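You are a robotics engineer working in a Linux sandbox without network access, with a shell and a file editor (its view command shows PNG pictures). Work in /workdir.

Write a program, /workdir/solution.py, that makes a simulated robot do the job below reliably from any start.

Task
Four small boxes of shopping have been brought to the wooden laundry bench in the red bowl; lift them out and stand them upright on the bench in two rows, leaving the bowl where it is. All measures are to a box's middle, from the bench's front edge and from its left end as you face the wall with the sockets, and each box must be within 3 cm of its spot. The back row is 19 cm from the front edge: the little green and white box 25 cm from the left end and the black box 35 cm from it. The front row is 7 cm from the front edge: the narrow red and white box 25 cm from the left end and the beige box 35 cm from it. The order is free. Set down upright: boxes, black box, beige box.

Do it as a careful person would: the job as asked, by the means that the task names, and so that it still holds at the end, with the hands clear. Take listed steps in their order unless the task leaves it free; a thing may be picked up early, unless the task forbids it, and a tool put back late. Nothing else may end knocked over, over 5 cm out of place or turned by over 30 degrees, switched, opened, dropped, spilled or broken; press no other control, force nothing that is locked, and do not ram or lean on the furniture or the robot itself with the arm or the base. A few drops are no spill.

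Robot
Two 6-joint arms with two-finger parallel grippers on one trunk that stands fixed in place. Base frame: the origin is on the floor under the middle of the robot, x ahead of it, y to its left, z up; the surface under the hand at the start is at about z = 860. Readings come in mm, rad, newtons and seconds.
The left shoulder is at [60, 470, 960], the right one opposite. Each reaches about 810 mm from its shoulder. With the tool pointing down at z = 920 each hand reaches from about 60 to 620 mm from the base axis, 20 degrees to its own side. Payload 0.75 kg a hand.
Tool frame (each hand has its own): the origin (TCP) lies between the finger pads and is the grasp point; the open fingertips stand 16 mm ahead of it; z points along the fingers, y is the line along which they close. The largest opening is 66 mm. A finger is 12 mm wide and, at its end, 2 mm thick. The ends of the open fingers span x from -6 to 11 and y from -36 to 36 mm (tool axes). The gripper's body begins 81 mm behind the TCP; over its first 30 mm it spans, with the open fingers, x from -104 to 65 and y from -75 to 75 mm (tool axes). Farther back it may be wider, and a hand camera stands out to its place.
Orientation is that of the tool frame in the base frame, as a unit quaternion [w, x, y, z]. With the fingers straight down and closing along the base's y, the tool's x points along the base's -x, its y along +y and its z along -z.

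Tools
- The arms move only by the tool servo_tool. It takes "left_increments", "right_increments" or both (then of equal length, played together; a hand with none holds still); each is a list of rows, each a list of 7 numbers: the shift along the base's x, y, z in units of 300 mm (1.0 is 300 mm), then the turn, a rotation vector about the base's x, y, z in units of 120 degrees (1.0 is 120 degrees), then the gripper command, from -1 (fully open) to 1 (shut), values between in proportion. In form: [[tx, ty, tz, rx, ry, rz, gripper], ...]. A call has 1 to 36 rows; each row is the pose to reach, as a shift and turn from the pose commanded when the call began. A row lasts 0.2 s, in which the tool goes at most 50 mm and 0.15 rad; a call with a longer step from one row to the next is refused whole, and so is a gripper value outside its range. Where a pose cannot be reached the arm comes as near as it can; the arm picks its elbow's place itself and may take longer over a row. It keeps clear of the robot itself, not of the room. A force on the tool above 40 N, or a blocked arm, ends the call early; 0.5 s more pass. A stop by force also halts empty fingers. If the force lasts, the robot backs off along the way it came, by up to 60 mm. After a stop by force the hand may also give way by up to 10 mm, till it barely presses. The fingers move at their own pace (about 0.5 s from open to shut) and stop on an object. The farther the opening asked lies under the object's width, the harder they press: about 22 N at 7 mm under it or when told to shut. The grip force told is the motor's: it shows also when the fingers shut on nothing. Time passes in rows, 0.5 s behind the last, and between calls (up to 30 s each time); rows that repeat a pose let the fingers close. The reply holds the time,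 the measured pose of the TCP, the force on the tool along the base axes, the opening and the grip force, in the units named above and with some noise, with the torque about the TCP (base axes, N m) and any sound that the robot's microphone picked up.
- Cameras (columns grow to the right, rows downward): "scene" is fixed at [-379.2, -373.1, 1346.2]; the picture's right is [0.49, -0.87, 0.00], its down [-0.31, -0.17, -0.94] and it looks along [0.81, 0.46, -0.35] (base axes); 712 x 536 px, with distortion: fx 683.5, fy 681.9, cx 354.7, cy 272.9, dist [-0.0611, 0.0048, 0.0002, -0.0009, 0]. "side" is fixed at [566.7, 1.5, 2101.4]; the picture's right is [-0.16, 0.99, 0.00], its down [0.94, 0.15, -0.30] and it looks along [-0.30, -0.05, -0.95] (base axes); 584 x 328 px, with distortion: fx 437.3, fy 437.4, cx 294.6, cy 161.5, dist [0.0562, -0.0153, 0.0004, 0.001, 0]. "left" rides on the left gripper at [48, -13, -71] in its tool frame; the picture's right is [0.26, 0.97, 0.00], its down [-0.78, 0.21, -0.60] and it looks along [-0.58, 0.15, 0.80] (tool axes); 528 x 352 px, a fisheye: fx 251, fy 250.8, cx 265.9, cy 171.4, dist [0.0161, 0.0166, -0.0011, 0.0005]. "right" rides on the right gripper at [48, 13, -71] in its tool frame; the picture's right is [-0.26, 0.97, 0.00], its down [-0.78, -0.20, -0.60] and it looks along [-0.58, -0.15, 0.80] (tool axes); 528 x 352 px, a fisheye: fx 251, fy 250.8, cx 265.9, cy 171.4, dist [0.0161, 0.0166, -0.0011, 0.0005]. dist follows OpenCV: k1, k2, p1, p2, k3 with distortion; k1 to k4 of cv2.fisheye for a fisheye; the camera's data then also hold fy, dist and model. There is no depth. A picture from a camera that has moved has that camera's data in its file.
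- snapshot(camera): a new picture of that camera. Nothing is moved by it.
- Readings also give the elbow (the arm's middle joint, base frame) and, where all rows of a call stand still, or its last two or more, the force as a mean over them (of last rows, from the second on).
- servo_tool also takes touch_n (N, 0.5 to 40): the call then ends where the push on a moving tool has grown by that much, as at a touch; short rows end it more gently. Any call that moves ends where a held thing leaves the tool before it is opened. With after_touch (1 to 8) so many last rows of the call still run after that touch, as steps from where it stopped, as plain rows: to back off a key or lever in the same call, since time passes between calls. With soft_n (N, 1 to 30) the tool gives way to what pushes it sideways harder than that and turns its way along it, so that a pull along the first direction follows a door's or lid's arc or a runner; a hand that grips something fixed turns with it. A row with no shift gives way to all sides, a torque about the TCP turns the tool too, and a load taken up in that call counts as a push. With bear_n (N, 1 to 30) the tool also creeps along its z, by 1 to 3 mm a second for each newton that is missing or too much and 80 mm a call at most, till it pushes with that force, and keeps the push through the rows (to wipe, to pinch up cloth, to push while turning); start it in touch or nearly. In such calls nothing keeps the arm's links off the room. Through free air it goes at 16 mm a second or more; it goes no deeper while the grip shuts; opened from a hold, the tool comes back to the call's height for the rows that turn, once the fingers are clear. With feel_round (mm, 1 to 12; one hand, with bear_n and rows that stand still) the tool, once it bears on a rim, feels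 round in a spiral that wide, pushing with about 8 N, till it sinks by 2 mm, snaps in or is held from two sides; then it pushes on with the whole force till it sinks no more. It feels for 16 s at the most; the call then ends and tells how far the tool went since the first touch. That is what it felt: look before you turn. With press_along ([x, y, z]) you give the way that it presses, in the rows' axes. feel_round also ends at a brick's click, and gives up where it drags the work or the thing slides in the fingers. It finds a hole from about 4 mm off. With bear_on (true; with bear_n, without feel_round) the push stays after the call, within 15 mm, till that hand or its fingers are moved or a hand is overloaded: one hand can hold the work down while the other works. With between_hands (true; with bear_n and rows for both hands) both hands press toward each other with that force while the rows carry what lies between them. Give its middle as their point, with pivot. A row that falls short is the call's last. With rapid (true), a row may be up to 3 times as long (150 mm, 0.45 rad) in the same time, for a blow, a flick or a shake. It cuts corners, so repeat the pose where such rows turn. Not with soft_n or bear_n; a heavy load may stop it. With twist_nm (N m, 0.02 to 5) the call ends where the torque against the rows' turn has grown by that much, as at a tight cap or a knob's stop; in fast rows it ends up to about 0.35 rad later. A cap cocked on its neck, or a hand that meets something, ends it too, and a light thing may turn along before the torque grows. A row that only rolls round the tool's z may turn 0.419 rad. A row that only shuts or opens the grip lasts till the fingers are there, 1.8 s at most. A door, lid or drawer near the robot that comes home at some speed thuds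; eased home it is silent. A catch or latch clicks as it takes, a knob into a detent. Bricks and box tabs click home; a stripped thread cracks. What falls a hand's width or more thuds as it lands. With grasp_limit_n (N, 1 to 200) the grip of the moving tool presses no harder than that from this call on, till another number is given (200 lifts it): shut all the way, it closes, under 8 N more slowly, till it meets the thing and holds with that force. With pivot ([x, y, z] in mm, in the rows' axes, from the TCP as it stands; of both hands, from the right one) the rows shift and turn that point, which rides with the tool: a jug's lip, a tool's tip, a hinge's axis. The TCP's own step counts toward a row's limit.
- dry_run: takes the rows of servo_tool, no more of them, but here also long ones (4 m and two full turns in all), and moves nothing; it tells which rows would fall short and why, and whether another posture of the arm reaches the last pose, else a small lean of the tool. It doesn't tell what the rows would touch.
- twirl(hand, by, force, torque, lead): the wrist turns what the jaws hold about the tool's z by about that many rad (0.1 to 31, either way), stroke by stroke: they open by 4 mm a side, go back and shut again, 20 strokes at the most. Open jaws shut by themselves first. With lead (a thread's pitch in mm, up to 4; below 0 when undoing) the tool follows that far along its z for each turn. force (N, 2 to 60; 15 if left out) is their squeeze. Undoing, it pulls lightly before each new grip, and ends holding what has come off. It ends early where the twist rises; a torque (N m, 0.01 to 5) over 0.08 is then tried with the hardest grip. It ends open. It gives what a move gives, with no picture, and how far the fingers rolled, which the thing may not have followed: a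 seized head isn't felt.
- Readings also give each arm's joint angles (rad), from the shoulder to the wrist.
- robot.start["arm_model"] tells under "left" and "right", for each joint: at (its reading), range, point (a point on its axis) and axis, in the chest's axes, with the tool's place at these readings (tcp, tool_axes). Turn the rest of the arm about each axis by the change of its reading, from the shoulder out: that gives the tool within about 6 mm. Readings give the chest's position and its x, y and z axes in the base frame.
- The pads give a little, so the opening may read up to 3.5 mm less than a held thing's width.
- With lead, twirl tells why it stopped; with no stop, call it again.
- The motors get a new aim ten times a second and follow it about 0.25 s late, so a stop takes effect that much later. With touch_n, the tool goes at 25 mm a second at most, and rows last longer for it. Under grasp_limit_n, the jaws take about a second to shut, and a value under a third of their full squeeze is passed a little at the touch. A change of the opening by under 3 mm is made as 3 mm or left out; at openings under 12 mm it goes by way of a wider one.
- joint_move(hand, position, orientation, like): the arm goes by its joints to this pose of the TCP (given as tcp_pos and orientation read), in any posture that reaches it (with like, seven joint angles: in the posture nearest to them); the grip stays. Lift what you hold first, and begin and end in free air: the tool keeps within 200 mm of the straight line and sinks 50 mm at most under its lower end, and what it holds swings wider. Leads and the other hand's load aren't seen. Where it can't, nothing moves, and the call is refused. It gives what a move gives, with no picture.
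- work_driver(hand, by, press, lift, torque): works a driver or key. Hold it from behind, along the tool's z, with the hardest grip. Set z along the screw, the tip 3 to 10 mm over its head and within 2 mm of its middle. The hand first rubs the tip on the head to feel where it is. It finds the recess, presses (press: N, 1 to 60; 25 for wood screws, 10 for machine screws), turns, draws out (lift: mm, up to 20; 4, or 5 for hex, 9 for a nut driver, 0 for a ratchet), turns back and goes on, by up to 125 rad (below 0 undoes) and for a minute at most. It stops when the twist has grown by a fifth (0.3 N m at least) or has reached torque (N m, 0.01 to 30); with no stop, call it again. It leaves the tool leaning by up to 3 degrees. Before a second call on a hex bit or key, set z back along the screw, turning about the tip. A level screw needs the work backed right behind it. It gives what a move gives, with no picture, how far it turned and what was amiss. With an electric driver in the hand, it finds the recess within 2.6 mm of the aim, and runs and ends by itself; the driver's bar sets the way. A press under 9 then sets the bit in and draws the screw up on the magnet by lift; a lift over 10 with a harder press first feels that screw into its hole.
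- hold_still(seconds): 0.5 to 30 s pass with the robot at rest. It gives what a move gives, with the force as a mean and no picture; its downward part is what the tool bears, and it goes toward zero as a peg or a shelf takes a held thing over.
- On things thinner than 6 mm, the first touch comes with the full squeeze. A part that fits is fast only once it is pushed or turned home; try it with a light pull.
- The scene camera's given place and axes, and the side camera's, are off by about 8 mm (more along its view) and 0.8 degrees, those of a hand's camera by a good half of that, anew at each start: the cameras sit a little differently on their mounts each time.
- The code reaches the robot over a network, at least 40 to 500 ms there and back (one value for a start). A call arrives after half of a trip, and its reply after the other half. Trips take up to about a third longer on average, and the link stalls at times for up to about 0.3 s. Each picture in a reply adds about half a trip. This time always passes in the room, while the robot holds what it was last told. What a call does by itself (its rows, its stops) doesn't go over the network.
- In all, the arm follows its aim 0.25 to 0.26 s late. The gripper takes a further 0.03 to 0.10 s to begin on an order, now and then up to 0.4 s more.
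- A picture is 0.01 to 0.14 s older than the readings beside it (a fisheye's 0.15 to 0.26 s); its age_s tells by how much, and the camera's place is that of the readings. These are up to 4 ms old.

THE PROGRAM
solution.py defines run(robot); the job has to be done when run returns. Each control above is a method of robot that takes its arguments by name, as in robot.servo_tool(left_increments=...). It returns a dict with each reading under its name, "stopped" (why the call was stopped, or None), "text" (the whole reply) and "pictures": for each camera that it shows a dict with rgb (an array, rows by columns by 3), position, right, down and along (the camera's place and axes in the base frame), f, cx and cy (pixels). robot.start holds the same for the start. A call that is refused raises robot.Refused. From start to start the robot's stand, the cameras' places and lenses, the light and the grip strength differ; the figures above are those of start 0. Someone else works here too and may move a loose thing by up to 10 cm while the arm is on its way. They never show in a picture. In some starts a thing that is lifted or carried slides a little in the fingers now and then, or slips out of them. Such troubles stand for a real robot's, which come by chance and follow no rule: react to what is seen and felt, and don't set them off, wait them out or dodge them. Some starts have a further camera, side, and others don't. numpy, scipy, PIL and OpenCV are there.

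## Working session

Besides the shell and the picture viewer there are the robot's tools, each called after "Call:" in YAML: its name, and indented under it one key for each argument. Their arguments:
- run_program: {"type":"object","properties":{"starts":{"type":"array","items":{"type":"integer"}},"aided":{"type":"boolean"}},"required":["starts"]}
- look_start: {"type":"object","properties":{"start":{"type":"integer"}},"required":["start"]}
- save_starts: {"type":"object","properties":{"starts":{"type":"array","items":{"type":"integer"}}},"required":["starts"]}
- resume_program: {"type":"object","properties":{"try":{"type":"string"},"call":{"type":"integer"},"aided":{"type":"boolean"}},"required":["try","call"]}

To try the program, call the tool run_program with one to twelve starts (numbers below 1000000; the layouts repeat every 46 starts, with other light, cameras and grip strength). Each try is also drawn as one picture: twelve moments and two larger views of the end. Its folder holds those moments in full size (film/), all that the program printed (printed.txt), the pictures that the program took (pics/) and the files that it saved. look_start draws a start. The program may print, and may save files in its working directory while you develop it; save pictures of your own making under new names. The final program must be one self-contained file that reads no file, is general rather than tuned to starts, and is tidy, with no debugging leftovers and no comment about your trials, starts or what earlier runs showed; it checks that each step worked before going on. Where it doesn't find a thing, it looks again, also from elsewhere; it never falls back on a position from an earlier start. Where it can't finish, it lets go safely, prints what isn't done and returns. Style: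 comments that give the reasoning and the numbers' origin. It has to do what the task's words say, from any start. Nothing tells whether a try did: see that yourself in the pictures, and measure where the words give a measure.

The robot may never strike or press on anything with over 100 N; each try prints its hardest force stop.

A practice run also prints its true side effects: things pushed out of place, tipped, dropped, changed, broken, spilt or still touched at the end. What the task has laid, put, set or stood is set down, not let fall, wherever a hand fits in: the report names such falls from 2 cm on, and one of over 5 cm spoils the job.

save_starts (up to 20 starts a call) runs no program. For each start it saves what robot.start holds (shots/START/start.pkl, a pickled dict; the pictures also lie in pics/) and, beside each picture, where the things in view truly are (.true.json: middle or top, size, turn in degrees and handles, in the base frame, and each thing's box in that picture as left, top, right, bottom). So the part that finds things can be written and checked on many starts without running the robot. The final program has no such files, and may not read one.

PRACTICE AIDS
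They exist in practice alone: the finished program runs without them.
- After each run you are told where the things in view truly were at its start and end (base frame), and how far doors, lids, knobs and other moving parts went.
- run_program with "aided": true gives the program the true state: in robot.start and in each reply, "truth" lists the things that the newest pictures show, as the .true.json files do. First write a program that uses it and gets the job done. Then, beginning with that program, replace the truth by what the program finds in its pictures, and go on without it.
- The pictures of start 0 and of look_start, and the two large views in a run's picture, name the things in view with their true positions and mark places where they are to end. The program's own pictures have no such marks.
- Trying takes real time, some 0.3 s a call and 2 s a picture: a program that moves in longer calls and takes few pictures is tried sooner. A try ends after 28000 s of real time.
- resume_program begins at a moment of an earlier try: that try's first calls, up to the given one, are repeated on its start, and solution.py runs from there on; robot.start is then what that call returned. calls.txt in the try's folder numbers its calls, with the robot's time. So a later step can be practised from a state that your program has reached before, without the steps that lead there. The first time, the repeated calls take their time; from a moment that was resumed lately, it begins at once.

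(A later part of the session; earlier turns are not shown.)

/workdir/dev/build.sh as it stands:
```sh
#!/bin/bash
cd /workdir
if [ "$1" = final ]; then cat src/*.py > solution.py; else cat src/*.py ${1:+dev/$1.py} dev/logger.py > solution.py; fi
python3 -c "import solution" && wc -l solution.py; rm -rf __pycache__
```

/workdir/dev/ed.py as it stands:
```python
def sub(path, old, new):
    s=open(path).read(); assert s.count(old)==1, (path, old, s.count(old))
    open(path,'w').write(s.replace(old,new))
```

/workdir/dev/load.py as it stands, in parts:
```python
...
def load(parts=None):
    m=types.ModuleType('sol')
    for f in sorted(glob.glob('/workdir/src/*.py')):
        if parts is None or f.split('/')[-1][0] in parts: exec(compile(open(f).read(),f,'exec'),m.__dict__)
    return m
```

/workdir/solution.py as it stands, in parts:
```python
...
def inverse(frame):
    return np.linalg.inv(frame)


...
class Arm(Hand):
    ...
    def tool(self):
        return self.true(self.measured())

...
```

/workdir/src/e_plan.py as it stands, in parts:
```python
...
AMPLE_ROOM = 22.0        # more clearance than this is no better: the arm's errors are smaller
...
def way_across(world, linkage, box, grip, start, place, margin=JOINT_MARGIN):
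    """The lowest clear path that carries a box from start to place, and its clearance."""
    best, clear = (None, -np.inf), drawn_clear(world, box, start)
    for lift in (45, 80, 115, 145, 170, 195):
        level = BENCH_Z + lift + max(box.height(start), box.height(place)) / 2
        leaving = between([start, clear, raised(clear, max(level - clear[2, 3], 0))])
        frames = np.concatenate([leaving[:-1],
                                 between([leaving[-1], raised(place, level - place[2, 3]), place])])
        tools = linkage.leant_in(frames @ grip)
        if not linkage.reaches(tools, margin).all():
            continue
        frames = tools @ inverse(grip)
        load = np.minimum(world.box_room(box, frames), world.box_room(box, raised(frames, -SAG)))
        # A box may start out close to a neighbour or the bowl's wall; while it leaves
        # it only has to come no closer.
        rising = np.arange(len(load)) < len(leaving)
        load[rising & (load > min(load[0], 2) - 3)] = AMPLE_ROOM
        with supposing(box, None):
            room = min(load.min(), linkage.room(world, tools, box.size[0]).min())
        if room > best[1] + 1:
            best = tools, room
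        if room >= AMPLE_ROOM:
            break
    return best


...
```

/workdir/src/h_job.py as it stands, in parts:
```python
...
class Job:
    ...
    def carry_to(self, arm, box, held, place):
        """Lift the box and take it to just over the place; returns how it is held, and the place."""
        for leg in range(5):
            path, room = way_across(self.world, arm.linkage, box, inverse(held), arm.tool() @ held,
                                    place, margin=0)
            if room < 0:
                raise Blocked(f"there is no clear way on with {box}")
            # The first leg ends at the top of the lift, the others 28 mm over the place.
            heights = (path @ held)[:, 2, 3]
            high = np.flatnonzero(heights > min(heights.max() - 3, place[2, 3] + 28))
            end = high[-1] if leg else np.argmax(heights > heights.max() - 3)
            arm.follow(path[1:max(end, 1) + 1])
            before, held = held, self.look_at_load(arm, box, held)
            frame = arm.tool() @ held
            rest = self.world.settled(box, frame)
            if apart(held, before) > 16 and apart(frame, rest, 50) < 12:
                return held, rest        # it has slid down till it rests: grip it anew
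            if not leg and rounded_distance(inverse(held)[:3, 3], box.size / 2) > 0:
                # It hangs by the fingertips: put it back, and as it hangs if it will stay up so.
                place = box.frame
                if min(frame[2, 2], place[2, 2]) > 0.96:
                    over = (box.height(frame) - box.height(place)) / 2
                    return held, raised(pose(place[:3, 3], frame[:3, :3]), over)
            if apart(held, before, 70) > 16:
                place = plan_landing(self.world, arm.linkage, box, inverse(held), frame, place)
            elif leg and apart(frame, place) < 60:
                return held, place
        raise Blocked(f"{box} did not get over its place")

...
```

```bash
cd /workdir; python3 - <<'EOF'
import sys
sys.path.insert(0, 'dev')
from ed import sub
sub('src/e_plan.py', '''        rising = np.arange(len(load)) < len(leaving)
        load[rising & (load > min(load[0], 2) - 3)] = AMPLE_ROOM
''', '''        early = np.arange(len(load)) < len(leaving)
        load[early & (load > min(load[0], 2) - 3)] = AMPLE_ROOM
''')
sub('src/h_job.py', '''            path, room = way_across(self.world, arm.linkage, box, inverse(held), arm.tool() @ held,
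''', '''            # The margins of the plan may now be used up, but nothing may be in the way.
            path, room = way_across(self.world, arm.linkage, box, inverse(held), arm.tool() @ held,
''')
EOF
diff -r src_old9 src; dev/build.sh final; awk 'length>104{print FILENAME": "FNR}' solution.py; grep -nE "truth|pickle|NOTE|open\(|import " solution.py; md5sum solution.py
```

```text
diff -r src_old9/c_world.py src/c_world.py
88a89,94
>     def outward(self, point):
>         """The level direction that leads away from the bowl at a point outside it."""
>         local = carry(inverse(self.frame), point[None])[0, :2]
>         away = local - np.clip(local, -BOWL_CORE, BOWL_CORE)
>         return self.frame[:3, :2] @ away / np.linalg.norm(away)
> 
diff -r src_old9/d_arm.py src/d_arm.py
5a6
> JOINT_MARGIN = 0.1       # rad; plans keep this spare for a grip that turns out some degrees off
63c64
<     def reaches(self, tools):
---
>     def reaches(self, tools, margin=JOINT_MARGIN):
67,69c68,70
<         return ((length < self.reach + 0.1) & (length > 230) & (np.abs(roll) < 1.5)
<                 & (pitch > 0.45) & (pitch < self.limits[5, 1] - 0.1)
<                 & (np.abs(spin) < self.limits[6, 1] - 0.25))
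---
>         return ((length < self.reach + 0.1) & (length > 230) & (np.abs(roll) < 1.6 - margin)
>                 & (pitch > 0.35 + margin) & (pitch < self.limits[5, 1] - margin)
>                 & (np.abs(spin) < self.limits[6, 1] - 0.15 - margin))
diff -r src_old9/e_plan.py src/e_plan.py
59c59,68
< def way_across(world, linkage, box, grip, start, place):
---
> def drawn_clear(world, box, frame):
>     """A box that stands under the bowl's overhanging rim, drawn out from there; else as it is."""
>     offsets = world.bowl.offset(carry(frame, box.balls()[:, :3]))
>     lack = RIM_OUT + RIM_ROLL + AMPLE_ROOM - offsets.min()
>     if lack < 8 or offsets.mean() < BOWL_WALL[1, 0] or frame[2, 3] > RIM_Z:
>         return frame
>     return pose(lack * world.bowl.outward(frame[:3, 3]) + [0, 0, SAG]) @ frame
> 
> 
> def way_across(world, linkage, box, grip, start, place, margin=JOINT_MARGIN):
61c70
<     best = None, -np.inf
---
>     best, clear = (None, -np.inf), drawn_clear(world, box, start)
64,65c73,75
<         frames = between([start, raised(start, max(level - start[2, 3], 0)),
<                           raised(place, level - place[2, 3]), place])
---
>         leaving = between([start, clear, raised(clear, max(level - clear[2, 3], 0))])
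>         frames = np.concatenate([leaving[:-1],
>                                  between([leaving[-1], raised(place, level - place[2, 3]), place])])
67c77
<         if not linkage.reaches(tools).all():
---
>         if not linkage.reaches(tools, margin).all():
71,74c81,84
<         # A box may start out close to a neighbour or the bowl's wall; while it goes
<         # straight up it only has to come no closer.
<         rising = np.linalg.norm(frames[:, :2, 3] - start[:2, 3], axis=1) < 3
<         load[rising & (load > min(load[0], 2) - 3)] = AMPLE_ROOM
---
>         # A box may start out close to a neighbour or the bowl's wall; while it leaves
>         # it only has to come no closer.
>         early = np.arange(len(load)) < len(leaving)
>         load[early & (load > min(load[0], 2) - 3)] = AMPLE_ROOM
diff -r src_old9/g_motion.py src/g_motion.py
84c84
<             part *= min(1, most / np.linalg.norm(part))
---
>             part *= most / max(np.linalg.norm(part), most)
diff -r src_old9/h_job.py src/h_job.py
169,171c169,173
<             path, _ = way_across(self.world, arm.linkage, box, inverse(held), arm.tool() @ held, place)
<             if path is None:
<                 raise Blocked(f"there is no way on with {box}")
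---
>             # The margins of the plan may now be used up, but nothing may be in the way.
>             path, room = way_across(self.world, arm.linkage, box, inverse(held), arm.tool() @ held,
>                                     place, margin=0)
>             if room < 0:
>                 raise Blocked(f"there is no clear way on with {box}")
190,192c192,194
<             elif leg:
<                 break
<         return held, place
---
>             elif leg and apart(frame, place) < 60:
>                 return held, place
>         raise Blocked(f"{box} did not get over its place")
1779 solution.py
12:import contextlib
13:import itertools
15:import cv2
16:import numpy as np
17:from scipy.optimize import least_squares
18:from scipy.spatial.transform import Rotation
bae27181e1c797fe1615b076ede85531  solution.py
```

Call:
run_program:
  starts: [142,143,144,145,146,147,148,149,150,151,152,153]
  aided: false

```text
start 142: the program ran to its end; ended at 535 s after 222 calls; force stops 0; side effects: none; picture: runs/042_start142/film.png
truly, at the start (base frame, mm): laces box middle [315.0, -60.0, 924.0], turned -90.0 degrees; laundry bench top [441.0, -470.0, 860.0], turned -90.0 degrees; floss box middle [405.0, -60.0, 899.0], turned -90.0 degrees; black dye box middle [405.0, -150.0, 914.0], turned -90.0 degrees; plasters box middle [315.0, -150.0, 914.0], turned -90.0 degrees; washing up bowl middle [360.0, -150.0, 935.0], turned 0.0 degrees; comb middle [520.0, 70.0, 862.0], turned -90.0 degrees; folded glasses middle [570.0, 290.0, 881.0], turned -90.0 degrees; toothbrush middle [620.0, -143.0, 869.0], turned 180.0 degrees; wristwatch middle [620.0, 120.0, 865.0], turned -90.0 degrees; rechargeable battery middle [580.0, -300.0,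 885.0], turned -90.0 degrees; rechargeable battery middle [565.0, -340.0, 885.0], turned -90.0 degrees
truly, at the end (base frame, mm): laces box middle [272.0, 181.0, 920.0], turned 180.0 degrees; laundry bench top [441.0, -470.0, 860.0], turned -90.0 degrees; floss box middle [391.0, 177.0, 895.0], turned 90.0 degrees; black dye box middle [390.0, 80.0, 910.0], turned -90.0 degrees; plasters box middle [272.0, 75.0, 910.0], turned -90.0 degrees; washing up bowl middle [360.0, -150.0, 935.0], turned 0.0 degrees; comb middle [520.0, 70.0, 862.0], turned -90.0 degrees; rechargeable battery middle [565.0, -340.0, 885.0], turned -90.0 degrees; rechargeable battery middle [580.0, -380.0, 885.0], turned -90.0 degrees; handkerchief middle [554.0, -515.0, 861.0], its own corners [[469.0, -426.0, 862.0], [465.0, -589.0, 862.0], [629.0, -599.0, 861.0], [634.0, -434.0, 862.0]], 100% lying open; folded glasses middle [570.0, 290.0, 881.0], turned -90.0 degrees; rechargeable battery middle [580.0, -300.0, 885.0], turned -90.0 degrees; wristwatch middle [620.0, 120.0, 865.0], turned -90.0 degrees; electric toothbrush head middle [675.0, -575.0, 1065.0], turned to -0.0 degrees (shut 0.0, open 360.0); bobbin middle [550.0, -680.0, 866.0], turned -90.0 degrees; electric toothbrush middle [685.0, -575.0, 965.0], turned -90.0 degrees
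truly, parts that move: bathroom door handle turns from 0 (shut) to 40 (open) degrees: -0 at the start, -0 to -0 on the way, -0 at the end; bathroom door turns from 0 (shut) to 100 (open) degrees: 92 at the start, 92 to 92 on the way, 92 at the end; ultraviolet steriliser start button slides from 0 (shut) to 3 (open) mm: -0 at the start, -0 to -0 on the way, -0 at the end; battery charger contact lid turns from 0 (shut) to 160 (open) degrees: -0 at the start, -0 to -0 on the way, -0 at the end; ultrasonic cleaner start button slides from 0 (shut) to 3 (open) mm: -0 at the start, -0 to -0 on the way, -0 at the end; electric toothbrush head turns from 0 (shut) to 360 (open) degrees: -0 at the start, -0 to -0 on the way, -0 at the end; laundry bench left top drawer slides from 0 (shut) to 390 (open) mm: 0 at the start, 0 to 0 on the way, 0 at the end; door latch bolt slides from 0 (shut) to 9 (open) mm: -0 at the start, -0 to -0 on the way, -0 at the end
All four boxes stand on their spots.

start 143: the program ran to its end; ended at 391 s after 173 calls; force stops 0; side effects: none; picture: runs/042_start143/film.png
truly, at the start (base frame, mm): laces box middle [315.0, -110.0, 924.0], turned -90.0 degrees; laundry bench top [441.0, -520.0, 860.0], turned -90.0 degrees; floss box middle [405.0, -110.0, 899.0], turned -90.0 degrees; black dye box middle [405.0, -200.0, 914.0], turned -90.0 degrees; plasters box middle [315.0, -200.0, 914.0], turned -90.0 degrees; washing up bowl middle [360.0, -200.0, 935.0], turned 0.0 degrees; comb middle [520.0, 20.0, 862.0], turned -90.0 degrees; rechargeable battery middle [580.0, -350.0, 885.0], turned -90.0 degrees; rechargeable battery middle [565.0, -390.0, 885.0], turned -90.0 degrees; toothbrush middle [620.0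, -192.0, 869.0], turned -180.0 degrees; rechargeable battery middle [580.0, -430.0, 885.0], turned -90.0 degrees; folded glasses middle [570.0, 240.0, 881.0], turned -90.0 degrees; wristwatch middle [620.0, 70.0, 865.0], turned -90.0 degrees; ultraviolet steriliser start button middle [707.0, -190.0, 900.0], slid to -0.0 (shut 0.0, open 3.0); laundry bench left top drawer middle [399.0, 75.0, 659.0], slid to 0.0 (shut 0.0, open 390.0); handkerchief middle [554.0, -565.0, 861.0], its own corners [[469.0, -476.0, 862.0], [465.0, -639.0, 862.0], [629.0, -649.0, 861.0], [634.0, -484.0, 862.0]], 100% lying open
truly, at the end (base frame, mm): laces box middle [271.0, 126.0, 920.0], turned -91.0 degrees; laundry bench top [441.0, -520.0, 860.0], turned -90.0 degrees; floss box middle [392.0, 128.0, 895.0], turned 90.0 degrees; black dye box middle [392.0, 28.0, 910.0], turned -90.0 degrees; plasters box middle [273.0, 29.0, 910.0], turned -90.0 degrees; washing up bowl middle [360.0, -200.0, 935.0], turned 0.0 degrees; rechargeable battery middle [565.0, -390.0, 885.0], turned -90.0 degrees; rechargeable battery middle [580.0, -430.0, 885.0], turned -90.0 degrees; comb middle [520.0, 20.0, 862.0], turned -90.0 degrees; rechargeable battery middle [580.0, -350.0, 885.0], turned -90.0 degrees; handkerchief middle [554.0, -565.0, 861.0], its own corners [[469.0, -476.0, 862.0], [465.0, -639.0, 862.0], [629.0, -649.0, 861.0], [634.0, -484.0, 862.0]], 100% lying open; folded glasses middle [570.0, 240.0, 881.0], turned -90.0 degrees; wristwatch middle [620.0, 70.0, 865.0], turned -90.0 degrees; electric toothbrush head middle [676.0, -625.0, 1065.0], turned to -0.0 degrees (shut 0.0, open 360.0); toothbrush middle [620.0, -192.0, 869.0], turned -180.0 degrees
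truly, parts that move: ultraviolet steriliser start button slides from 0 (shut) to 3 (open) mm: -0 at the start, -0 to -0 on the way, -0 at the end; laundry bench left top drawer slides from 0 (shut) to 390 (open) mm: 0 at the start, 0 to 0 on the way, 0 at the end; bathroom door handle turns from 0 (shut) to 40 (open) degrees: -0 at the start, -0 to -0 on the way, -0 at the end; door latch bolt slides from 0 (shut) to 9 (open) mm: -0 at the start, -0 to -0 on the way, -0 at the end; bathroom door turns from 0 (shut) to 100 (open) degrees: 92 at the start, 92 to 92 on the way, 92 at the end; ultrasonic cleaner start button slides from 0 (shut) to 3 (open) mm: -0 at the start, -0 to -0 on the way, -0 at the end; electric toothbrush head turns from 0 (shut) to 360 (open) degrees: -0 at the start, -0 to -0 on the way, -0 at the end
All four boxes stand on their spots.

start 144: the program ran to its end; ended at 347 s after 148 calls; force stops 0; side effects: none; picture: runs/042_start144/film.png
truly, at the start (base frame, mm): laces box middle [315.0, -160.0, 924.0], turned -90.0 degrees; laundry bench top [441.0, -570.0, 860.0], turned -90.0 degrees; floss box middle [405.0, -160.0, 899.0], turned -90.0 degrees; black dye box middle [405.0, -250.0, 914.0], turned -90.0 degrees; plasters box middle [315.0, -250.0, 914.0], turned -90.0 degrees; washing up bowl middle [360.0, -250.0, 935.0], turned 0.0 degrees; comb middle [520.0, -30.0, 862.0], turned -90.0 degrees; rechargeable battery middle [580.0, -400.0, 885.0], turned -90.0 degrees; rechargeable battery middle [565.0, -440.0, 885.0], turned -90.0 degrees; toothbrush middle [620.0, -242.0, 869.0], turned -180.0 degrees; folded glasses middle [570.0, 190.0, 881.0], turned -90.0 degrees; rechargeable battery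 middle [580.0, -480.0, 885.0], turned -90.0 degrees; wristwatch middle [620.0, 20.0, 865.0], turned -90.0 degrees; ultraviolet steriliser start button middle [707.0, -240.0, 900.0], slid to -0.0 (shut 0.0, open 3.0); laundry bench left top drawer middle [399.0, 25.0, 659.0], slid to 0.0 (shut 0.0, open 390.0)
truly, at the end (base frame, mm): laces box middle [271.0, 78.0, 920.0], turned -91.0 degrees; laundry bench top [441.0, -570.0, 860.0], turned -90.0 degrees; floss box middle [392.0, 77.0, 895.0], turned 90.0 degrees; black dye box middle [386.0, -22.0, 910.0], turned -90.0 degrees; plasters box middle [270.0, -20.0, 910.0], turned -90.0 degrees; washing up bowl middle [360.0, -250.0, 935.0], turned 0.0 degrees; rechargeable battery middle [565.0, -440.0, 885.0], turned -90.0 degrees; rechargeable battery middle [580.0, -400.0, 885.0], turned -90.0 degrees; rechargeable battery middle [580.0, -480.0, 885.0], turned -90.0 degrees; comb middle [520.0, -30.0, 862.0], turned -90.0 degrees; folded glasses middle [570.0, 190.0, 881.0], turned -90.0 degrees; handkerchief middle [554.0, -615.0, 861.0], its own corners [[469.0, -526.0, 862.0], [465.0, -689.0, 862.0], [629.0, -699.0, 861.0], [634.0, -534.0, 862.0]], 100% lying open; toothbrush middle [620.0, -242.0, 869.0], turned -180.0 degrees; wristwatch middle [620.0, 20.0, 865.0], turned -90.0 degrees; electric toothbrush head middle [676.0, -675.0, 1065.0], turned to -0.0 degrees (shut 0.0, open 360.0)
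truly, parts that move: ultraviolet steriliser start button slides from 0 (shut) to 3 (open) mm: -0 at the start, -0 to -0 on the way, -0 at the end; laundry bench left top drawer slides from 0 (shut) to 390 (open) mm: 0 at the start, 0 to 0 on the way, 0 at the end; bathroom door handle turns from 0 (shut) to 40 (open) degrees: -0 at the start, -0 to -0 on the way, -0 at the end; door latch bolt slides from 0 (shut) to 9 (open) mm: -0 at the start, -0 to -0 on the way, -0 at the end; bathroom door turns from 0 (shut) to 100 (open) degrees: 92 at the start, 92 to 92 on the way, 92 at the end; ultrasonic cleaner start button slides from 0 (shut) to 3 (open) mm: -0 at the start, -0 to -0 on the way, -0 at the end; electric toothbrush head turns from 0 (shut) to 360 (open) degrees: -0 at the start, -0 to -0 on the way, -0 at the end
All four boxes stand on their spots.

start 145: the program ran to its end; ended at 540 s after 222 calls; force stops 0; side effects: none; picture: runs/042_start145/film.png
truly, at the start (base frame, mm): laces box middle [315.0, -60.0, 924.0], turned -90.0 degrees; floss box middle [405.0, -60.0, 899.0], turned -90.0 degrees; black dye box middle [405.0, -150.0, 914.0], turned -90.0 degrees; plasters box middle [315.0, -150.0, 914.0], turned -90.0 degrees; washing up bowl middle [360.0, -150.0, 935.0], turned 0.0 degrees; comb middle [520.0, 70.0, 862.0], turned -90.0 degrees; folded glasses middle [570.0, 290.0, 881.0], turned -90.0 degrees; wristwatch middle [620.0, 120.0, 865.0], turned -90.0 degrees; toothbrush middle [620.0, -142.0, 869.0], turned -180.0 degrees; rechargeable battery middle [580.0, -300.0, 885.0], turned -90.0 degrees; rechargeable battery middle [565.0, -340.0, 885.0], turned -90.0 degrees
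truly, at the end (base frame, mm): laces box middle [267.0, 181.0, 920.0], turned 180.0 degrees; laundry bench top [441.0, -470.0, 860.0], turned -90.0 degrees; floss box middle [387.0, 180.0, 895.0], turned 91.0 degrees; black dye box middle [383.0, 76.0, 910.0], turned -90.0 degrees; plasters box middle [269.0, 77.0, 910.0], turned -90.0 degrees; washing up bowl middle [360.0, -150.0, 935.0], turned 0.0 degrees; comb middle [520.0, 70.0, 862.0], turned -90.0 degrees; rechargeable battery middle [565.0, -340.0, 885.0], turned -90.0 degrees; rechargeable battery middle [580.0, -380.0, 885.0], turned -90.0 degrees; handkerchief middle [554.0, -515.0, 861.0], its own corners [[469.0, -426.0, 862.0], [465.0, -589.0, 862.0], [629.0, -599.0, 861.0], [634.0, -434.0, 862.0]], 100% lying open; folded glasses middle [570.0, 290.0, 881.0], turned -90.0 degrees; rechargeable battery middle [580.0, -300.0, 885.0], turned -90.0 degrees; wristwatch middle [620.0, 120.0, 865.0], turned -90.0 degrees; electric toothbrush head middle [676.0, -575.0, 1065.0], turned to -0.0 degrees (shut 0.0, open 360.0); electric toothbrush middle [685.0, -575.0, 965.0], turned -90.0 degrees
truly, parts that move: laundry bench left top drawer slides from 0 (shut) to 390 (open) mm: 0 at the start, 0 to 0 on the way, 0 at the end; bathroom door handle turns from 0 (shut) to 40 (open) degrees: -0 at the start, -0 to -0 on the way, -0 at the end; door latch bolt slides from 0 (shut) to 9 (open) mm: -0 at the start, -0 to -0 on the way, -0 at the end; bathroom door turns from 0 (shut) to 100 (open) degrees: 92 at the start, 92 to 92 on the way, 92 at the end; ultraviolet steriliser start button slides from 0 (shut) to 3 (open) mm: -0 at the start, -0 to -0 on the way, -0 at the end; battery charger contact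 lid turns from 0 (shut) to 160 (open) degrees: -0 at the start, -0 to -0 on the way, -0 at the end; ultrasonic cleaner start button slides from 0 (shut) to 3 (open) mm: -0 at the start, -0 to -0 on the way, -0 at the end; ultraviolet steriliser lid turns from 0 (shut) to 100 (open) degrees: -0 at the start, -0 to -0 on the way, -0 at the end
All four boxes stand on their spots.

start 146: the program ran to its end; ended at 486 s after 199 calls; force stops 0; side effects: none; picture: runs/042_start146/film.png
truly, at the start (base frame, mm): laces box middle [315.0, -110.0, 924.0], turned -90.0 degrees; floss box middle [405.0, -110.0, 899.0], turned -90.0 degrees; black dye box middle [405.0, -200.0, 914.0], turned -90.0 degrees; plasters box middle [315.0, -200.0, 914.0], turned -90.0 degrees; washing up bowl middle [360.0, -200.0, 935.0], turned 0.0 degrees; comb middle [520.0, 20.0, 862.0], turned -90.0 degrees; toothbrush middle [620.0, -193.0, 869.0], turned 180.0 degrees; rechargeable battery middle [580.0, -350.0, 885.0], turned -90.0 degrees; rechargeable battery middle [565.0, -390.0, 885.0], turned -90.0 degrees; folded glasses middle [570.0, 240.0, 881.0], turned -90.0 degrees; wristwatch middle [620.0, 70.0, 865.0], turned -90.0 degrees; laundry bench left top drawer middle [399.0, 75.0, 659.0], slid to 0.0 (shut 0.0, open 390.0)
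truly, at the end (base frame, mm): laces box middle [271.0, 135.0, 920.0], turned -180.0 degrees; laundry bench top [441.0, -520.0, 860.0], turned -90.0 degrees; floss box middle [390.0, 127.0, 895.0], turned 90.0 degrees; black dye box middle [390.0, 27.0, 910.0], turned -90.0 degrees; plasters box middle [269.0, 30.0, 910.0], turned -90.0 degrees; washing up bowl middle [360.0, -200.0, 935.0], turned 0.0 degrees; rechargeable battery middle [565.0, -390.0, 885.0], turned -90.0 degrees; rechargeable battery middle [580.0, -430.0, 885.0], turned -90.0 degrees; rechargeable battery middle [580.0, -350.0, 885.0], turned -90.0 degrees; comb middle [520.0, 20.0, 862.0], turned -90.0 degrees; handkerchief middle [554.0, -565.0, 861.0], its own corners [[469.0, -476.0, 862.0], [465.0, -639.0, 862.0], [629.0, -649.0, 861.0], [634.0, -484.0, 862.0]], 100% lying open; folded glasses middle [570.0, 240.0, 881.0], turned -90.0 degrees; electric toothbrush head middle [675.0, -625.0, 1065.0], turned to -0.0 degrees (shut 0.0, open 360.0); wristwatch middle [620.0, 70.0, 865.0], turned -90.0 degrees; toothbrush middle [620.0, -193.0, 869.0], turned 180.0 degrees
truly, parts that move: laundry bench left top drawer slides from 0 (shut) to 390 (open) mm: 0 at the start, 0 to 0 on the way, 0 at the end; bathroom door handle turns from 0 (shut) to 40 (open) degrees: -0 at the start, -0 to -0 on the way, -0 at the end; door latch bolt slides from 0 (shut) to 9 (open) mm: -0 at the start, -0 to -0 on the way, -0 at the end; electric toothbrush head turns from 0 (shut) to 360 (open) degrees: -0 at the start, -0 to -0 on the way, -0 at the end; bathroom door turns from 0 (shut) to 100 (open) degrees: 92 at the start, 92 to 92 on the way, 92 at the end; ultraviolet steriliser start button slides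 from 0 (shut) to 3 (open) mm: -0 at the start, -0 to -0 on the way, -0 at the end; battery charger contact lid turns from 0 (shut) to 160 (open) degrees: -0 at the start, -0 to -0 on the way, -0 at the end; ultrasonic cleaner start button slides from 0 (shut) to 3 (open) mm: -0 at the start, -0 to -0 on the way, -0 at the end
All four boxes stand on their spots.

start 147: the program ran to its end; ended at 321 s after 148 calls; force stops 0; side effects: none; picture: runs/042_start147/film.png
truly, at the start (base frame, mm): laces box middle [315.0, -160.0, 924.0], turned -90.0 degrees; floss box middle [405.0, -160.0, 899.0], turned -90.0 degrees; black dye box middle [405.0, -250.0, 914.0], turned -90.0 degrees; plasters box middle [315.0, -250.0, 914.0], turned -90.0 degrees; washing up bowl middle [360.0, -250.0, 935.0], turned 0.0 degrees; comb middle [520.0, -30.0, 862.0], turned -90.0 degrees; folded glasses middle [570.0, 190.0, 881.0], turned -90.0 degrees; toothbrush middle [620.0, -243.0, 869.0], turned 180.0 degrees; wristwatch middle [620.0, 20.0, 865.0], turned -90.0 degrees; ultraviolet steriliser start button middle [707.0, -240.0, 900.0], slid to -0.0 (shut 0.0, open 3.0); laundry bench left top drawer middle [399.0, 25.0, 659.0], slid to 0.0 (shut 0.0, open 390.0)
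truly, at the end (base frame, mm): laces box middle [274.0, 77.0, 920.0], turned 179.0 degrees; laundry bench top [441.0, -570.0, 860.0], turned -90.0 degrees; floss box middle [391.0, 77.0, 895.0], turned 90.0 degrees; black dye box middle [394.0, -24.0, 910.0], turned -90.0 degrees; plasters box middle [271.0, -23.0, 910.0], turned -90.0 degrees; washing up bowl middle [360.0, -250.0, 935.0], turned 0.0 degrees; rechargeable battery middle [565.0, -440.0, 885.0], turned -90.0 degrees; rechargeable battery middle [580.0, -480.0, 885.0], turned -90.0 degrees; comb middle [520.0, -30.0, 862.0], turned -90.0 degrees; folded glasses middle [570.0, 190.0, 881.0], turned -90.0 degrees; handkerchief middle [554.0, -615.0, 861.0], its own corners [[469.0, -526.0, 862.0], [465.0, -689.0, 862.0], [629.0, -699.0, 861.0], [634.0, -534.0, 862.0]], 100% lying open; toothbrush middle [620.0, -243.0, 869.0], turned 180.0 degrees; wristwatch middle [620.0, 20.0, 865.0], turned -90.0 degrees; electric toothbrush head middle [675.0, -675.0, 1065.0], turned to -0.0 degrees (shut 0.0, open 360.0)
truly, parts that move: ultraviolet steriliser start button slides from 0 (shut) to 3 (open) mm: -0 at the start, -0 to -0 on the way, -0 at the end; laundry bench left top drawer slides from 0 (shut) to 390 (open) mm: 0 at the start, 0 to 0 on the way, 0 at the end; bathroom door handle turns from 0 (shut) to 40 (open) degrees: -0 at the start, -0 to -0 on the way, -0 at the end; door latch bolt slides from 0 (shut) to 9 (open) mm: -0 at the start, -0 to -0 on the way, -0 at the end; bathroom door turns from 0 (shut) to 100 (open) degrees: 92 at the start, 92 to 92 on the way, 92 at the end; ultraviolet steriliser lid turns from 0 (shut) to 100 (open) degrees: -0 at the start, -0 to -0 on the way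, -0 at the end; battery charger contact lid turns from 0 (shut) to 160 (open) degrees: -0 at the start, -0 to -0 on the way, -0 at the end; ultrasonic cleaner start button slides from 0 (shut) to 3 (open) mm: -0 at the start, -0 to -0 on the way, -0 at the end
All four boxes stand on their spots.

start 148: the program ran to its end; ended at 547 s after 222 calls; force stops 0; side effects: none; picture: runs/042_start148/film.png
truly, at the start (base frame, mm): laces box middle [315.0, -60.0, 924.0], turned -90.0 degrees; laundry bench top [441.0, -470.0, 860.0], turned -90.0 degrees; floss box middle [405.0, -60.0, 899.0], turned -90.0 degrees; black dye box middle [405.0, -150.0, 914.0], turned -90.0 degrees; plasters box middle [315.0, -150.0, 914.0], turned -90.0 degrees; washing up bowl middle [360.0, -150.0, 935.0], turned 0.0 degrees; comb middle [520.0, 70.0, 862.0], turned -90.0 degrees; toothbrush middle [620.0, -142.0, 869.0], turned -180.0 degrees; folded glasses middle [570.0, 290.0, 881.0], turned -90.0 degrees; wristwatch middle [620.0, 120.0, 865.0], turned -90.0 degrees
truly, at the end (base frame, mm): laces box middle [272.0, 182.0, 920.0], turned 180.0 degrees; laundry bench top [441.0, -470.0, 860.0], turned -90.0 degrees; floss box middle [393.0, 178.0, 895.0], turned 90.0 degrees; black dye box middle [393.0, 79.0, 910.0], turned -90.0 degrees; plasters box middle [272.0, 73.0, 910.0], turned -90.0 degrees; washing up bowl middle [360.0, -150.0, 935.0], turned 0.0 degrees; comb middle [520.0, 70.0, 862.0], turned -90.0 degrees; rechargeable battery middle [565.0, -340.0, 885.0], turned -90.0 degrees; rechargeable battery middle [580.0, -380.0, 885.0], turned -90.0 degrees; handkerchief middle [554.0, -515.0, 861.0], its own corners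 [[469.0, -426.0, 862.0], [465.0, -589.0, 862.0], [629.0, -599.0, 861.0], [634.0, -434.0, 862.0]], 100% lying open; folded glasses middle [570.0, 290.0, 881.0], turned -90.0 degrees; rechargeable battery middle [580.0, -300.0, 885.0], turned -90.0 degrees; wristwatch middle [620.0, 120.0, 865.0], turned -90.0 degrees; electric toothbrush head middle [676.0, -575.0, 1065.0], turned to -0.0 degrees (shut 0.0, open 360.0); electric toothbrush middle [685.0, -575.0, 965.0], turned -90.0 degrees; ultrasonic cleaner start button middle [712.0, 200.0, 915.0], slid to -0.0 (shut 0.0, open 3.0)
truly, parts that move: bathroom door handle turns from 0 (shut) to 40 (open) degrees: -0 at the start, -0 to -0 on the way, -0 at the end; bathroom door turns from 0 (shut) to 100 (open) degrees: 92 at the start, 92 to 92 on the way, 92 at the end; ultraviolet steriliser start button slides from 0 (shut) to 3 (open) mm: -0 at the start, -0 to -0 on the way, -0 at the end; battery charger contact lid turns from 0 (shut) to 160 (open) degrees: -0 at the start, -0 to -0 on the way, -0 at the end; ultraviolet steriliser lid turns from 0 (shut) to 100 (open) degrees: -0 at the start, -0 to -0 on the way, -0 at the end; ultrasonic cleaner start button slides from 0 (shut) to 3 (open) mm: -0 at the start, -0 to -0 on the way, -0 at the end; ultrasonic cleaner lid turns from 0 (shut) to 100 (open) degrees: -0 at the start, -0 to -0 on the way, -0 at the end; electric toothbrush head turns from 0 (shut) to 360 (open) degrees: -0 at the start, -0 to -0 on the way, -0 at the end
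All four boxes stand on their spots.

start 149: the program ran to its end; ended at 530 s after 200 calls; force stops 0; side effects: none; picture: runs/042_start149/film.png
truly, at the start (base frame, mm): laces box middle [315.0, -110.0, 924.0], turned -90.0 degrees; laundry bench top [441.0, -520.0, 860.0], turned -90.0 degrees; floss box middle [405.0, -110.0, 899.0], turned -90.0 degrees; black dye box middle [405.0, -200.0, 914.0], turned -90.0 degrees; plasters box middle [315.0, -200.0, 914.0], turned -90.0 degrees; washing up bowl middle [360.0, -200.0, 935.0], turned 0.0 degrees; comb middle [520.0, 20.0, 862.0], turned -90.0 degrees; folded glasses middle [570.0, 240.0, 881.0], turned -90.0 degrees; rechargeable battery middle [580.0, -350.0, 885.0], turned -90.0 degrees; rechargeable battery middle [565.0, -390.0, 885.0], turned -90.0 degrees; wristwatch middle [620.0, 70.0, 865.0], turned -90.0 degrees; rechargeable battery middle [580.0, -430.0, 885.0], turned -90.0 degrees
truly, at the end (base frame, mm): laces box middle [270.0, 134.0, 920.0], turned 179.0 degrees; laundry bench top [441.0, -520.0, 860.0], turned -90.0 degrees; floss box middle [392.0, 128.0, 895.0], turned 90.0 degrees; black dye box middle [391.0, 29.0, 910.0], turned -90.0 degrees; plasters box middle [270.0, 29.0, 910.0], turned -90.0 degrees; washing up bowl middle [360.0, -200.0, 935.0], turned 0.0 degrees; rechargeable battery middle [565.0, -390.0, 885.0], turned -90.0 degrees; rechargeable battery middle [580.0, -430.0, 885.0], turned -90.0 degrees; comb middle [520.0, 20.0, 862.0], turned -90.0 degrees; rechargeable battery middle [580.0, -350.0, 885.0], turned -90.0 degrees; handkerchief middle [554.0, -565.0, 861.0], its own corners [[469.0, -476.0, 862.0], [465.0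, -639.0, 862.0], [629.0, -649.0, 861.0], [634.0, -484.0, 862.0]], 100% lying open; folded glasses middle [570.0, 240.0, 881.0], turned -90.0 degrees; wristwatch middle [620.0, 70.0, 865.0], turned -90.0 degrees; electric toothbrush head middle [676.0, -625.0, 1065.0], turned to -0.0 degrees (shut 0.0, open 360.0)
truly, parts that move: bathroom door handle turns from 0 (shut) to 40 (open) degrees: -0 at the start, -0 to -0 on the way, -0 at the end; bathroom door turns from 0 (shut) to 100 (open) degrees: 92 at the start, 92 to 92 on the way, 92 at the end; ultraviolet steriliser start button slides from 0 (shut) to 3 (open) mm: -0 at the start, -0 to -0 on the way, -0 at the end; door latch bolt slides from 0 (shut) to 9 (open) mm: -0 at the start, -0 to -0 on the way, -0 at the end; ultraviolet steriliser lid turns from 0 (shut) to 100 (open) degrees: -0 at the start, -0 to -0 on the way, -0 at the end; electric toothbrush head turns from 0 (shut) to 360 (open) degrees: -0 at the start, -0 to -0 on the way, -0 at the end; laundry bench left top drawer slides from 0 (shut) to 390 (open) mm: 0 at the start, 0 to 0 on the way, 0 at the end; ultrasonic cleaner start button slides from 0 (shut) to 3 (open) mm: -0 at the start, -0 to -0 on the way, -0 at the end
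All four boxes stand on their spots.

start 150: the program ran to its end; ended at 388 s after 175 calls; force stops 0; side effects: none; picture: runs/042_start150/film.png
truly, at the start (base frame, mm): laces box middle [315.0, -160.0, 924.0], turned -90.0 degrees; laundry bench top [441.0, -570.0, 860.0], turned -90.0 degrees; floss box middle [405.0, -160.0, 899.0], turned -90.0 degrees; black dye box middle [405.0, -250.0, 914.0], turned -90.0 degrees; plasters box middle [315.0, -250.0, 914.0], turned -90.0 degrees; washing up bowl middle [360.0, -250.0, 935.0], turned 0.0 degrees; rechargeable battery middle [565.0, -440.0, 885.0], turned -90.0 degrees; comb middle [520.0, -30.0, 862.0], turned -90.0 degrees; rechargeable battery middle [580.0, -480.0, 885.0], turned -90.0 degrees; toothbrush middle [620.0, -242.0, 869.0], turned -180.0 degrees; folded glasses middle [570.0, 190.0, 881.0], turned -90.0 degrees; wristwatch middle [620.0, 20.0, 865.0], turned -90.0 degrees; ultraviolet steriliser start button middle [707.0, -240.0, 900.0], slid to -0.0 (shut 0.0, open 3.0); handkerchief middle [554.0, -615.0, 861.0], its own corners [[469.0, -526.0, 862.0], [465.0, -689.0, 862.0], [629.0, -699.0, 861.0], [634.0, -534.0, 862.0]], 100% lying open; laundry bench left top drawer middle [399.0, 25.0, 659.0], slid to 0.0 (shut 0.0, open 390.0); battery charger contact lid middle [755.0, -420.0, 930.0], turned to -0.0 degrees (shut 0.0, open 160.0)
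truly, at the end (base frame, mm): laces box middle [267.0, 77.0, 920.0], turned -90.0 degrees; laundry bench top [441.0, -570.0, 860.0], turned -90.0 degrees; floss box middle [391.0, 78.0, 895.0], turned 90.0 degrees; black dye box middle [392.0, -20.0, 910.0], turned -91.0 degrees; plasters box middle [272.0, -23.0, 910.0], turned -91.0 degrees; washing up bowl middle [360.0, -250.0, 935.0], turned 0.0 degrees; rechargeable battery middle [565.0, -440.0, 885.0], turned -90.0 degrees; rechargeable battery middle [580.0, -480.0, 885.0], turned -90.0 degrees; comb middle [520.0, -30.0, 862.0], turned -90.0 degrees; folded glasses middle [570.0, 190.0, 881.0], turned -90.0 degrees; handkerchief middle [554.0, -615.0, 861.0], its own corners [[469.0, -526.0, 862.0], [465.0, -689.0, 862.0], [629.0, -699.0, 861.0], [634.0, -534.0, 862.0]], 100% lying open; toothbrush middle [620.0, -242.0, 869.0], turned -180.0 degrees; wristwatch middle [620.0, 20.0, 865.0], turned -90.0 degrees; electric toothbrush head middle [676.0, -675.0, 1065.0], turned to -0.0 degrees (shut 0.0, open 360.0)
truly, parts that move: ultraviolet steriliser start button slides from 0 (shut) to 3 (open) mm: -0 at the start, -0 to -0 on the way, -0 at the end; laundry bench left top drawer slides from 0 (shut) to 390 (open) mm: 0 at the start, 0 to 0 on the way, 0 at the end; battery charger contact lid turns from 0 (shut) to 160 (open) degrees: -0 at the start, -0 to -0 on the way, -0 at the end; bathroom door handle turns from 0 (shut) to 40 (open) degrees: -0 at the start, -0 to -0 on the way, -0 at the end; door latch bolt slides from 0 (shut) to 9 (open) mm: -0 at the start, -0 to -0 on the way, -0 at the end; bathroom door turns from 0 (shut) to 100 (open) degrees: 92 at the start, 92 to 92 on the way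, 92 at the end; ultraviolet steriliser lid turns from 0 (shut) to 100 (open) degrees: -0 at the start, -0 to -0 on the way, -0 at the end; ultrasonic cleaner start button slides from 0 (shut) to 3 (open) mm: -0 at the start, -0 to -0 on the way, -0 at the end
All four boxes stand on their spots.

start 151: the program ran to its end; ended at 645 s after 244 calls; force stops 0; side effects: none; picture: runs/042_start151/film.png
truly, at the start (base frame, mm): laces box middle [315.0, -60.0, 924.0], turned -90.0 degrees; floss box middle [405.0, -60.0, 899.0], turned -90.0 degrees; black dye box middle [405.0, -150.0, 914.0], turned -90.0 degrees; plasters box middle [315.0, -150.0, 914.0], turned -90.0 degrees; washing up bowl middle [360.0, -150.0, 935.0], turned 0.0 degrees; comb middle [520.0, 70.0, 862.0], turned -90.0 degrees; folded glasses middle [570.0, 290.0, 881.0], turned -90.0 degrees; wristwatch middle [620.0, 120.0, 865.0], turned -90.0 degrees; toothbrush middle [620.0, -143.0, 869.0], turned 180.0 degrees; laundry bench left top drawer middle [399.0, 125.0, 659.0], slid to 0.0 (shut 0.0, open 390.0); ultrasonic cleaner start button middle [712.0, 200.0, 915.0], slid to -0.0 (shut 0.0, open 3.0); sponge middle [643.0, 371.0, 876.0]
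truly, at the end (base frame, mm): laces box middle [270.0, 181.0, 920.0], turned 180.0 degrees; laundry bench top [441.0, -470.0, 860.0], turned -90.0 degrees; floss box middle [391.0, 179.0, 895.0], turned 90.0 degrees; black dye box middle [391.0, 80.0, 910.0], turned -90.0 degrees; plasters box middle [272.0, 79.0, 910.0], turned -90.0 degrees; washing up bowl middle [360.0, -150.0, 935.0], turned 0.0 degrees; comb middle [520.0, 70.0, 862.0], turned -90.0 degrees; rechargeable battery middle [565.0, -340.0, 885.0], turned -90.0 degrees; rechargeable battery middle [580.0, -380.0, 885.0], turned -90.0 degrees; handkerchief middle [554.0, -515.0, 861.0], its own corners [[469.0, -426.0, 862.0], [465.0, -589.0, 862.0], [629.0, -599.0, 861.0], [634.0, -434.0, 862.0]], 100% lying open; folded glasses middle [570.0, 290.0, 881.0], turned -90.0 degrees; rechargeable battery middle [580.0, -300.0, 885.0], turned -90.0 degrees; wristwatch middle [620.0, 120.0, 865.0], turned -90.0 degrees; electric toothbrush head middle [675.0, -575.0, 1065.0], turned to -0.0 degrees (shut 0.0, open 360.0); ultrasonic cleaner start button middle [712.0, 200.0, 915.0], slid to -0.0 (shut 0.0, open 3.0); electric toothbrush middle [685.0, -575.0, 965.0], turned -90.0 degrees
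truly, parts that move: laundry bench left top drawer slides from 0 (shut) to 390 (open) mm: 0 at the start, 0 to 0 on the way, 0 at the end; ultrasonic cleaner start button slides from 0 (shut) to 3 (open) mm: -0 at the start, -0 to -0 on the way, -0 at the end; bathroom door handle turns from 0 (shut) to 40 (open) degrees: -0 at the start, -0 to -0 on the way, -0 at the end; bathroom door turns from 0 (shut) to 100 (open) degrees: 92 at the start, 92 to 92 on the way, 92 at the end; ultraviolet steriliser start button slides from 0 (shut) to 3 (open) mm: -0 at the start, -0 to -0 on the way, -0 at the end; battery charger contact lid turns from 0 (shut) to 160 (open) degrees: -0 at the start, -0 to -0 on the way, -0 at the end; ultraviolet steriliser lid turns from 0 (shut) to 100 (open) degrees: -0 at the start, -0 to -0 on the way, -0 at the end; ultrasonic cleaner lid turns from 0 (shut) to 100 (open) degrees: -0 at the start, -0 to -0 on the way, -0 at the end
All four boxes stand on their spots.

start 152: the program ran to its end; ended at 439 s after 174 calls; force stops 0; side effects: none; picture: runs/042_start152/film.png
truly, at the start (base frame, mm): laces box middle [315.0, -110.0, 924.0], turned -90.0 degrees; floss box middle [405.0, -110.0, 899.0], turned -90.0 degrees; black dye box middle [405.0, -200.0, 914.0], turned -90.0 degrees; plasters box middle [315.0, -200.0, 914.0], turned -90.0 degrees; washing up bowl middle [360.0, -200.0, 935.0], turned 0.0 degrees; mouth guard middle [529.0, -170.0, 865.0], turned -90.0 degrees; comb middle [520.0, 20.0, 862.0], turned -90.0 degrees; folded glasses middle [570.0, 240.0, 881.0], turned -90.0 degrees; rechargeable battery middle [580.0, -350.0, 885.0], turned -90.0 degrees; toothbrush middle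 [620.0, -193.0, 869.0], turned 180.0 degrees; wristwatch middle [620.0, 70.0, 865.0], turned -90.0 degrees; ultraviolet steriliser start button middle [707.0, -190.0, 900.0], slid to -0.0 (shut 0.0, open 3.0)
truly, at the end (base frame, mm): laces box middle [269.0, 127.0, 920.0], turned -91.0 degrees; laundry bench top [441.0, -520.0, 860.0], turned -90.0 degrees; floss box middle [390.0, 130.0, 895.0], turned 90.0 degrees; black dye box middle [390.0, 30.0, 910.0], turned -90.0 degrees; plasters box middle [270.0, 30.0, 910.0], turned -91.0 degrees; washing up bowl middle [360.0, -200.0, 935.0], turned 0.0 degrees; rechargeable battery middle [565.0, -390.0, 885.0], turned -90.0 degrees; rechargeable battery middle [580.0, -430.0, 885.0], turned -90.0 degrees; comb middle [520.0, 20.0, 862.0], turned -90.0 degrees; rechargeable battery middle [580.0, -350.0, 885.0], turned -90.0 degrees; handkerchief middle [554.0, -565.0, 861.0], its own corners [[469.0, -476.0, 862.0], [465.0, -639.0, 862.0], [629.0, -649.0, 861.0], [634.0, -484.0, 862.0]], 100% lying open; folded glasses middle [570.0, 240.0, 881.0], turned -90.0 degrees; wristwatch middle [620.0, 70.0, 865.0], turned -90.0 degrees; mouth guard middle [529.0, -170.0, 865.0], turned -90.0 degrees; electric toothbrush head middle [675.0, -625.0, 1065.0], turned to -0.0 degrees (shut 0.0, open 360.0)
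truly, parts that move: ultraviolet steriliser start button slides from 0 (shut) to 3 (open) mm: -0 at the start, -0 to -0 on the way, -0 at the end; bathroom door handle turns from 0 (shut) to 40 (open) degrees: -0 at the start, -0 to -0 on the way, -0 at the end; door latch bolt slides from 0 (shut) to 9 (open) mm: -0 at the start, -0 to -0 on the way, -0 at the end; bathroom door turns from 0 (shut) to 100 (open) degrees: 92 at the start, 92 to 92 on the way, 92 at the end; battery charger contact lid turns from 0 (shut) to 160 (open) degrees: -0 at the start, -0 to -0 on the way, -0 at the end; ultraviolet steriliser lid turns from 0 (shut) to 100 (open) degrees: -0 at the start, -0 to -0 on the way, -0 at the end; electric toothbrush head turns from 0 (shut) to 360 (open) degrees: -0 at the start, -0 to -0 on the way, -0 at the end; ultrasonic cleaner start button slides from 0 (shut) to 3 (open) mm: -0 at the start, -0 to -0 on the way, -0 at the end
All four boxes stand on their spots.

start 153: the program ran to its end; ended at 328 s after 149 calls; force stops 0; side effects: none; picture: runs/042_start153/film.png
truly, at the start (base frame, mm): laces box middle [315.0, -160.0, 924.0], turned -90.0 degrees; laundry bench top [441.0, -570.0, 860.0], turned -90.0 degrees; floss box middle [405.0, -160.0, 899.0], turned -90.0 degrees; black dye box middle [405.0, -250.0, 914.0], turned -90.0 degrees; plasters box middle [315.0, -250.0, 914.0], turned -90.0 degrees; washing up bowl middle [360.0, -250.0, 935.0], turned 0.0 degrees; comb middle [520.0, -30.0, 862.0], turned -90.0 degrees; ultraviolet steriliser start button middle [707.0, -240.0, 900.0], slid to -0.0 (shut 0.0, open 3.0); folded glasses middle [570.0, 190.0, 881.0], turned -90.0 degrees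; wristwatch middle [620.0, 20.0, 865.0], turned -90.0 degrees; battery charger contact lid middle [755.0, -420.0, 930.0], turned to -0.0 degrees (shut 0.0, open 160.0); handkerchief middle [554.0, -615.0, 861.0], its own corners [[469.0, -526.0, 862.0], [465.0, -689.0, 862.0], [629.0, -699.0, 861.0], [634.0, -534.0, 862.0]], 100% lying open; battery charger middle [751.0, -420.0, 896.0], turned -90.0 degrees; ultraviolet steriliser lid middle [788.0, -150.0, 948.0], turned to -0.0 degrees (shut 0.0, open 100.0)
truly, at the end (base frame, mm): laces box middle [272.0, 76.0, 920.0], turned -180.0 degrees; laundry bench top [441.0, -570.0, 860.0], turned -90.0 degrees; floss box middle [393.0, 81.0, 895.0], turned 91.0 degrees; black dye box middle [392.0, -26.0, 910.0], turned -90.0 degrees; plasters box middle [272.0, -21.0, 910.0], turned -89.0 degrees; washing up bowl middle [360.0, -250.0, 935.0], turned 0.0 degrees; rechargeable battery middle [565.0, -440.0, 885.0], turned -90.0 degrees; rechargeable battery middle [580.0, -480.0, 885.0], turned -90.0 degrees; comb middle [520.0, -30.0, 862.0], turned -90.0 degrees; folded glasses middle [570.0, 190.0, 881.0], turned -90.0 degrees; handkerchief middle [554.0, -615.0, 861.0], its own corners [[469.0, -526.0, 862.0], [465.0, -689.0, 862.0], [629.0, -699.0, 861.0], [634.0, -534.0, 862.0]], 100% lying open; toothbrush middle [620.0, -243.0, 869.0], turned 180.0 degrees; wristwatch middle [620.0, 20.0, 865.0], turned -90.0 degrees; electric toothbrush head middle [675.0, -675.0, 1065.0], turned to -0.0 degrees (shut 0.0, open 360.0)
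truly, parts that move: ultraviolet steriliser start button slides from 0 (shut) to 3 (open) mm: -0 at the start, -0 to -0 on the way, -0 at the end; battery charger contact lid turns from 0 (shut) to 160 (open) degrees: -0 at the start, -0 to -0 on the way, -0 at the end; ultraviolet steriliser lid turns from 0 (shut) to 100 (open) degrees: -0 at the start, -0 to -0 on the way, -0 at the end; bathroom door handle turns from 0 (shut) to 40 (open) degrees: -0 at the start, -0 to -0 on the way, -0 at the end; door latch bolt slides from 0 (shut) to 9 (open) mm: -0 at the start, -0 to -0 on the way, -0 at the end; laundry bench left top drawer slides from 0 (shut) to 390 (open) mm: 0 at the start, 0 to 0 on the way, 0 at the end; bathroom door turns from 0 (shut) to 100 (open) degrees: 92 at the start, 92 to 92 on the way, 92 at the end; ultrasonic cleaner start button slides from 0 (shut) to 3 (open) mm: -0 at the start, -0 to -0 on the way, -0 at the end
All four boxes stand on their spots.
```

```bash
cd /workdir && md5sum solution.py && wc -l solution.py && ls runs | tail -15 && ls runs/042_start153 2>/dev/null
```

```text
bae27181e1c797fe1615b076ede85531  solution.py
1779 solution.py
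041_start97
042_start142
042_start143
042_start144
042_start145
042_start146
042_start147
042_start148
042_start149
042_start150
042_start151
042_start152
042_start153
r139
r141
calls.txt
film
film.png
pics
printed.txt
solution.py
```

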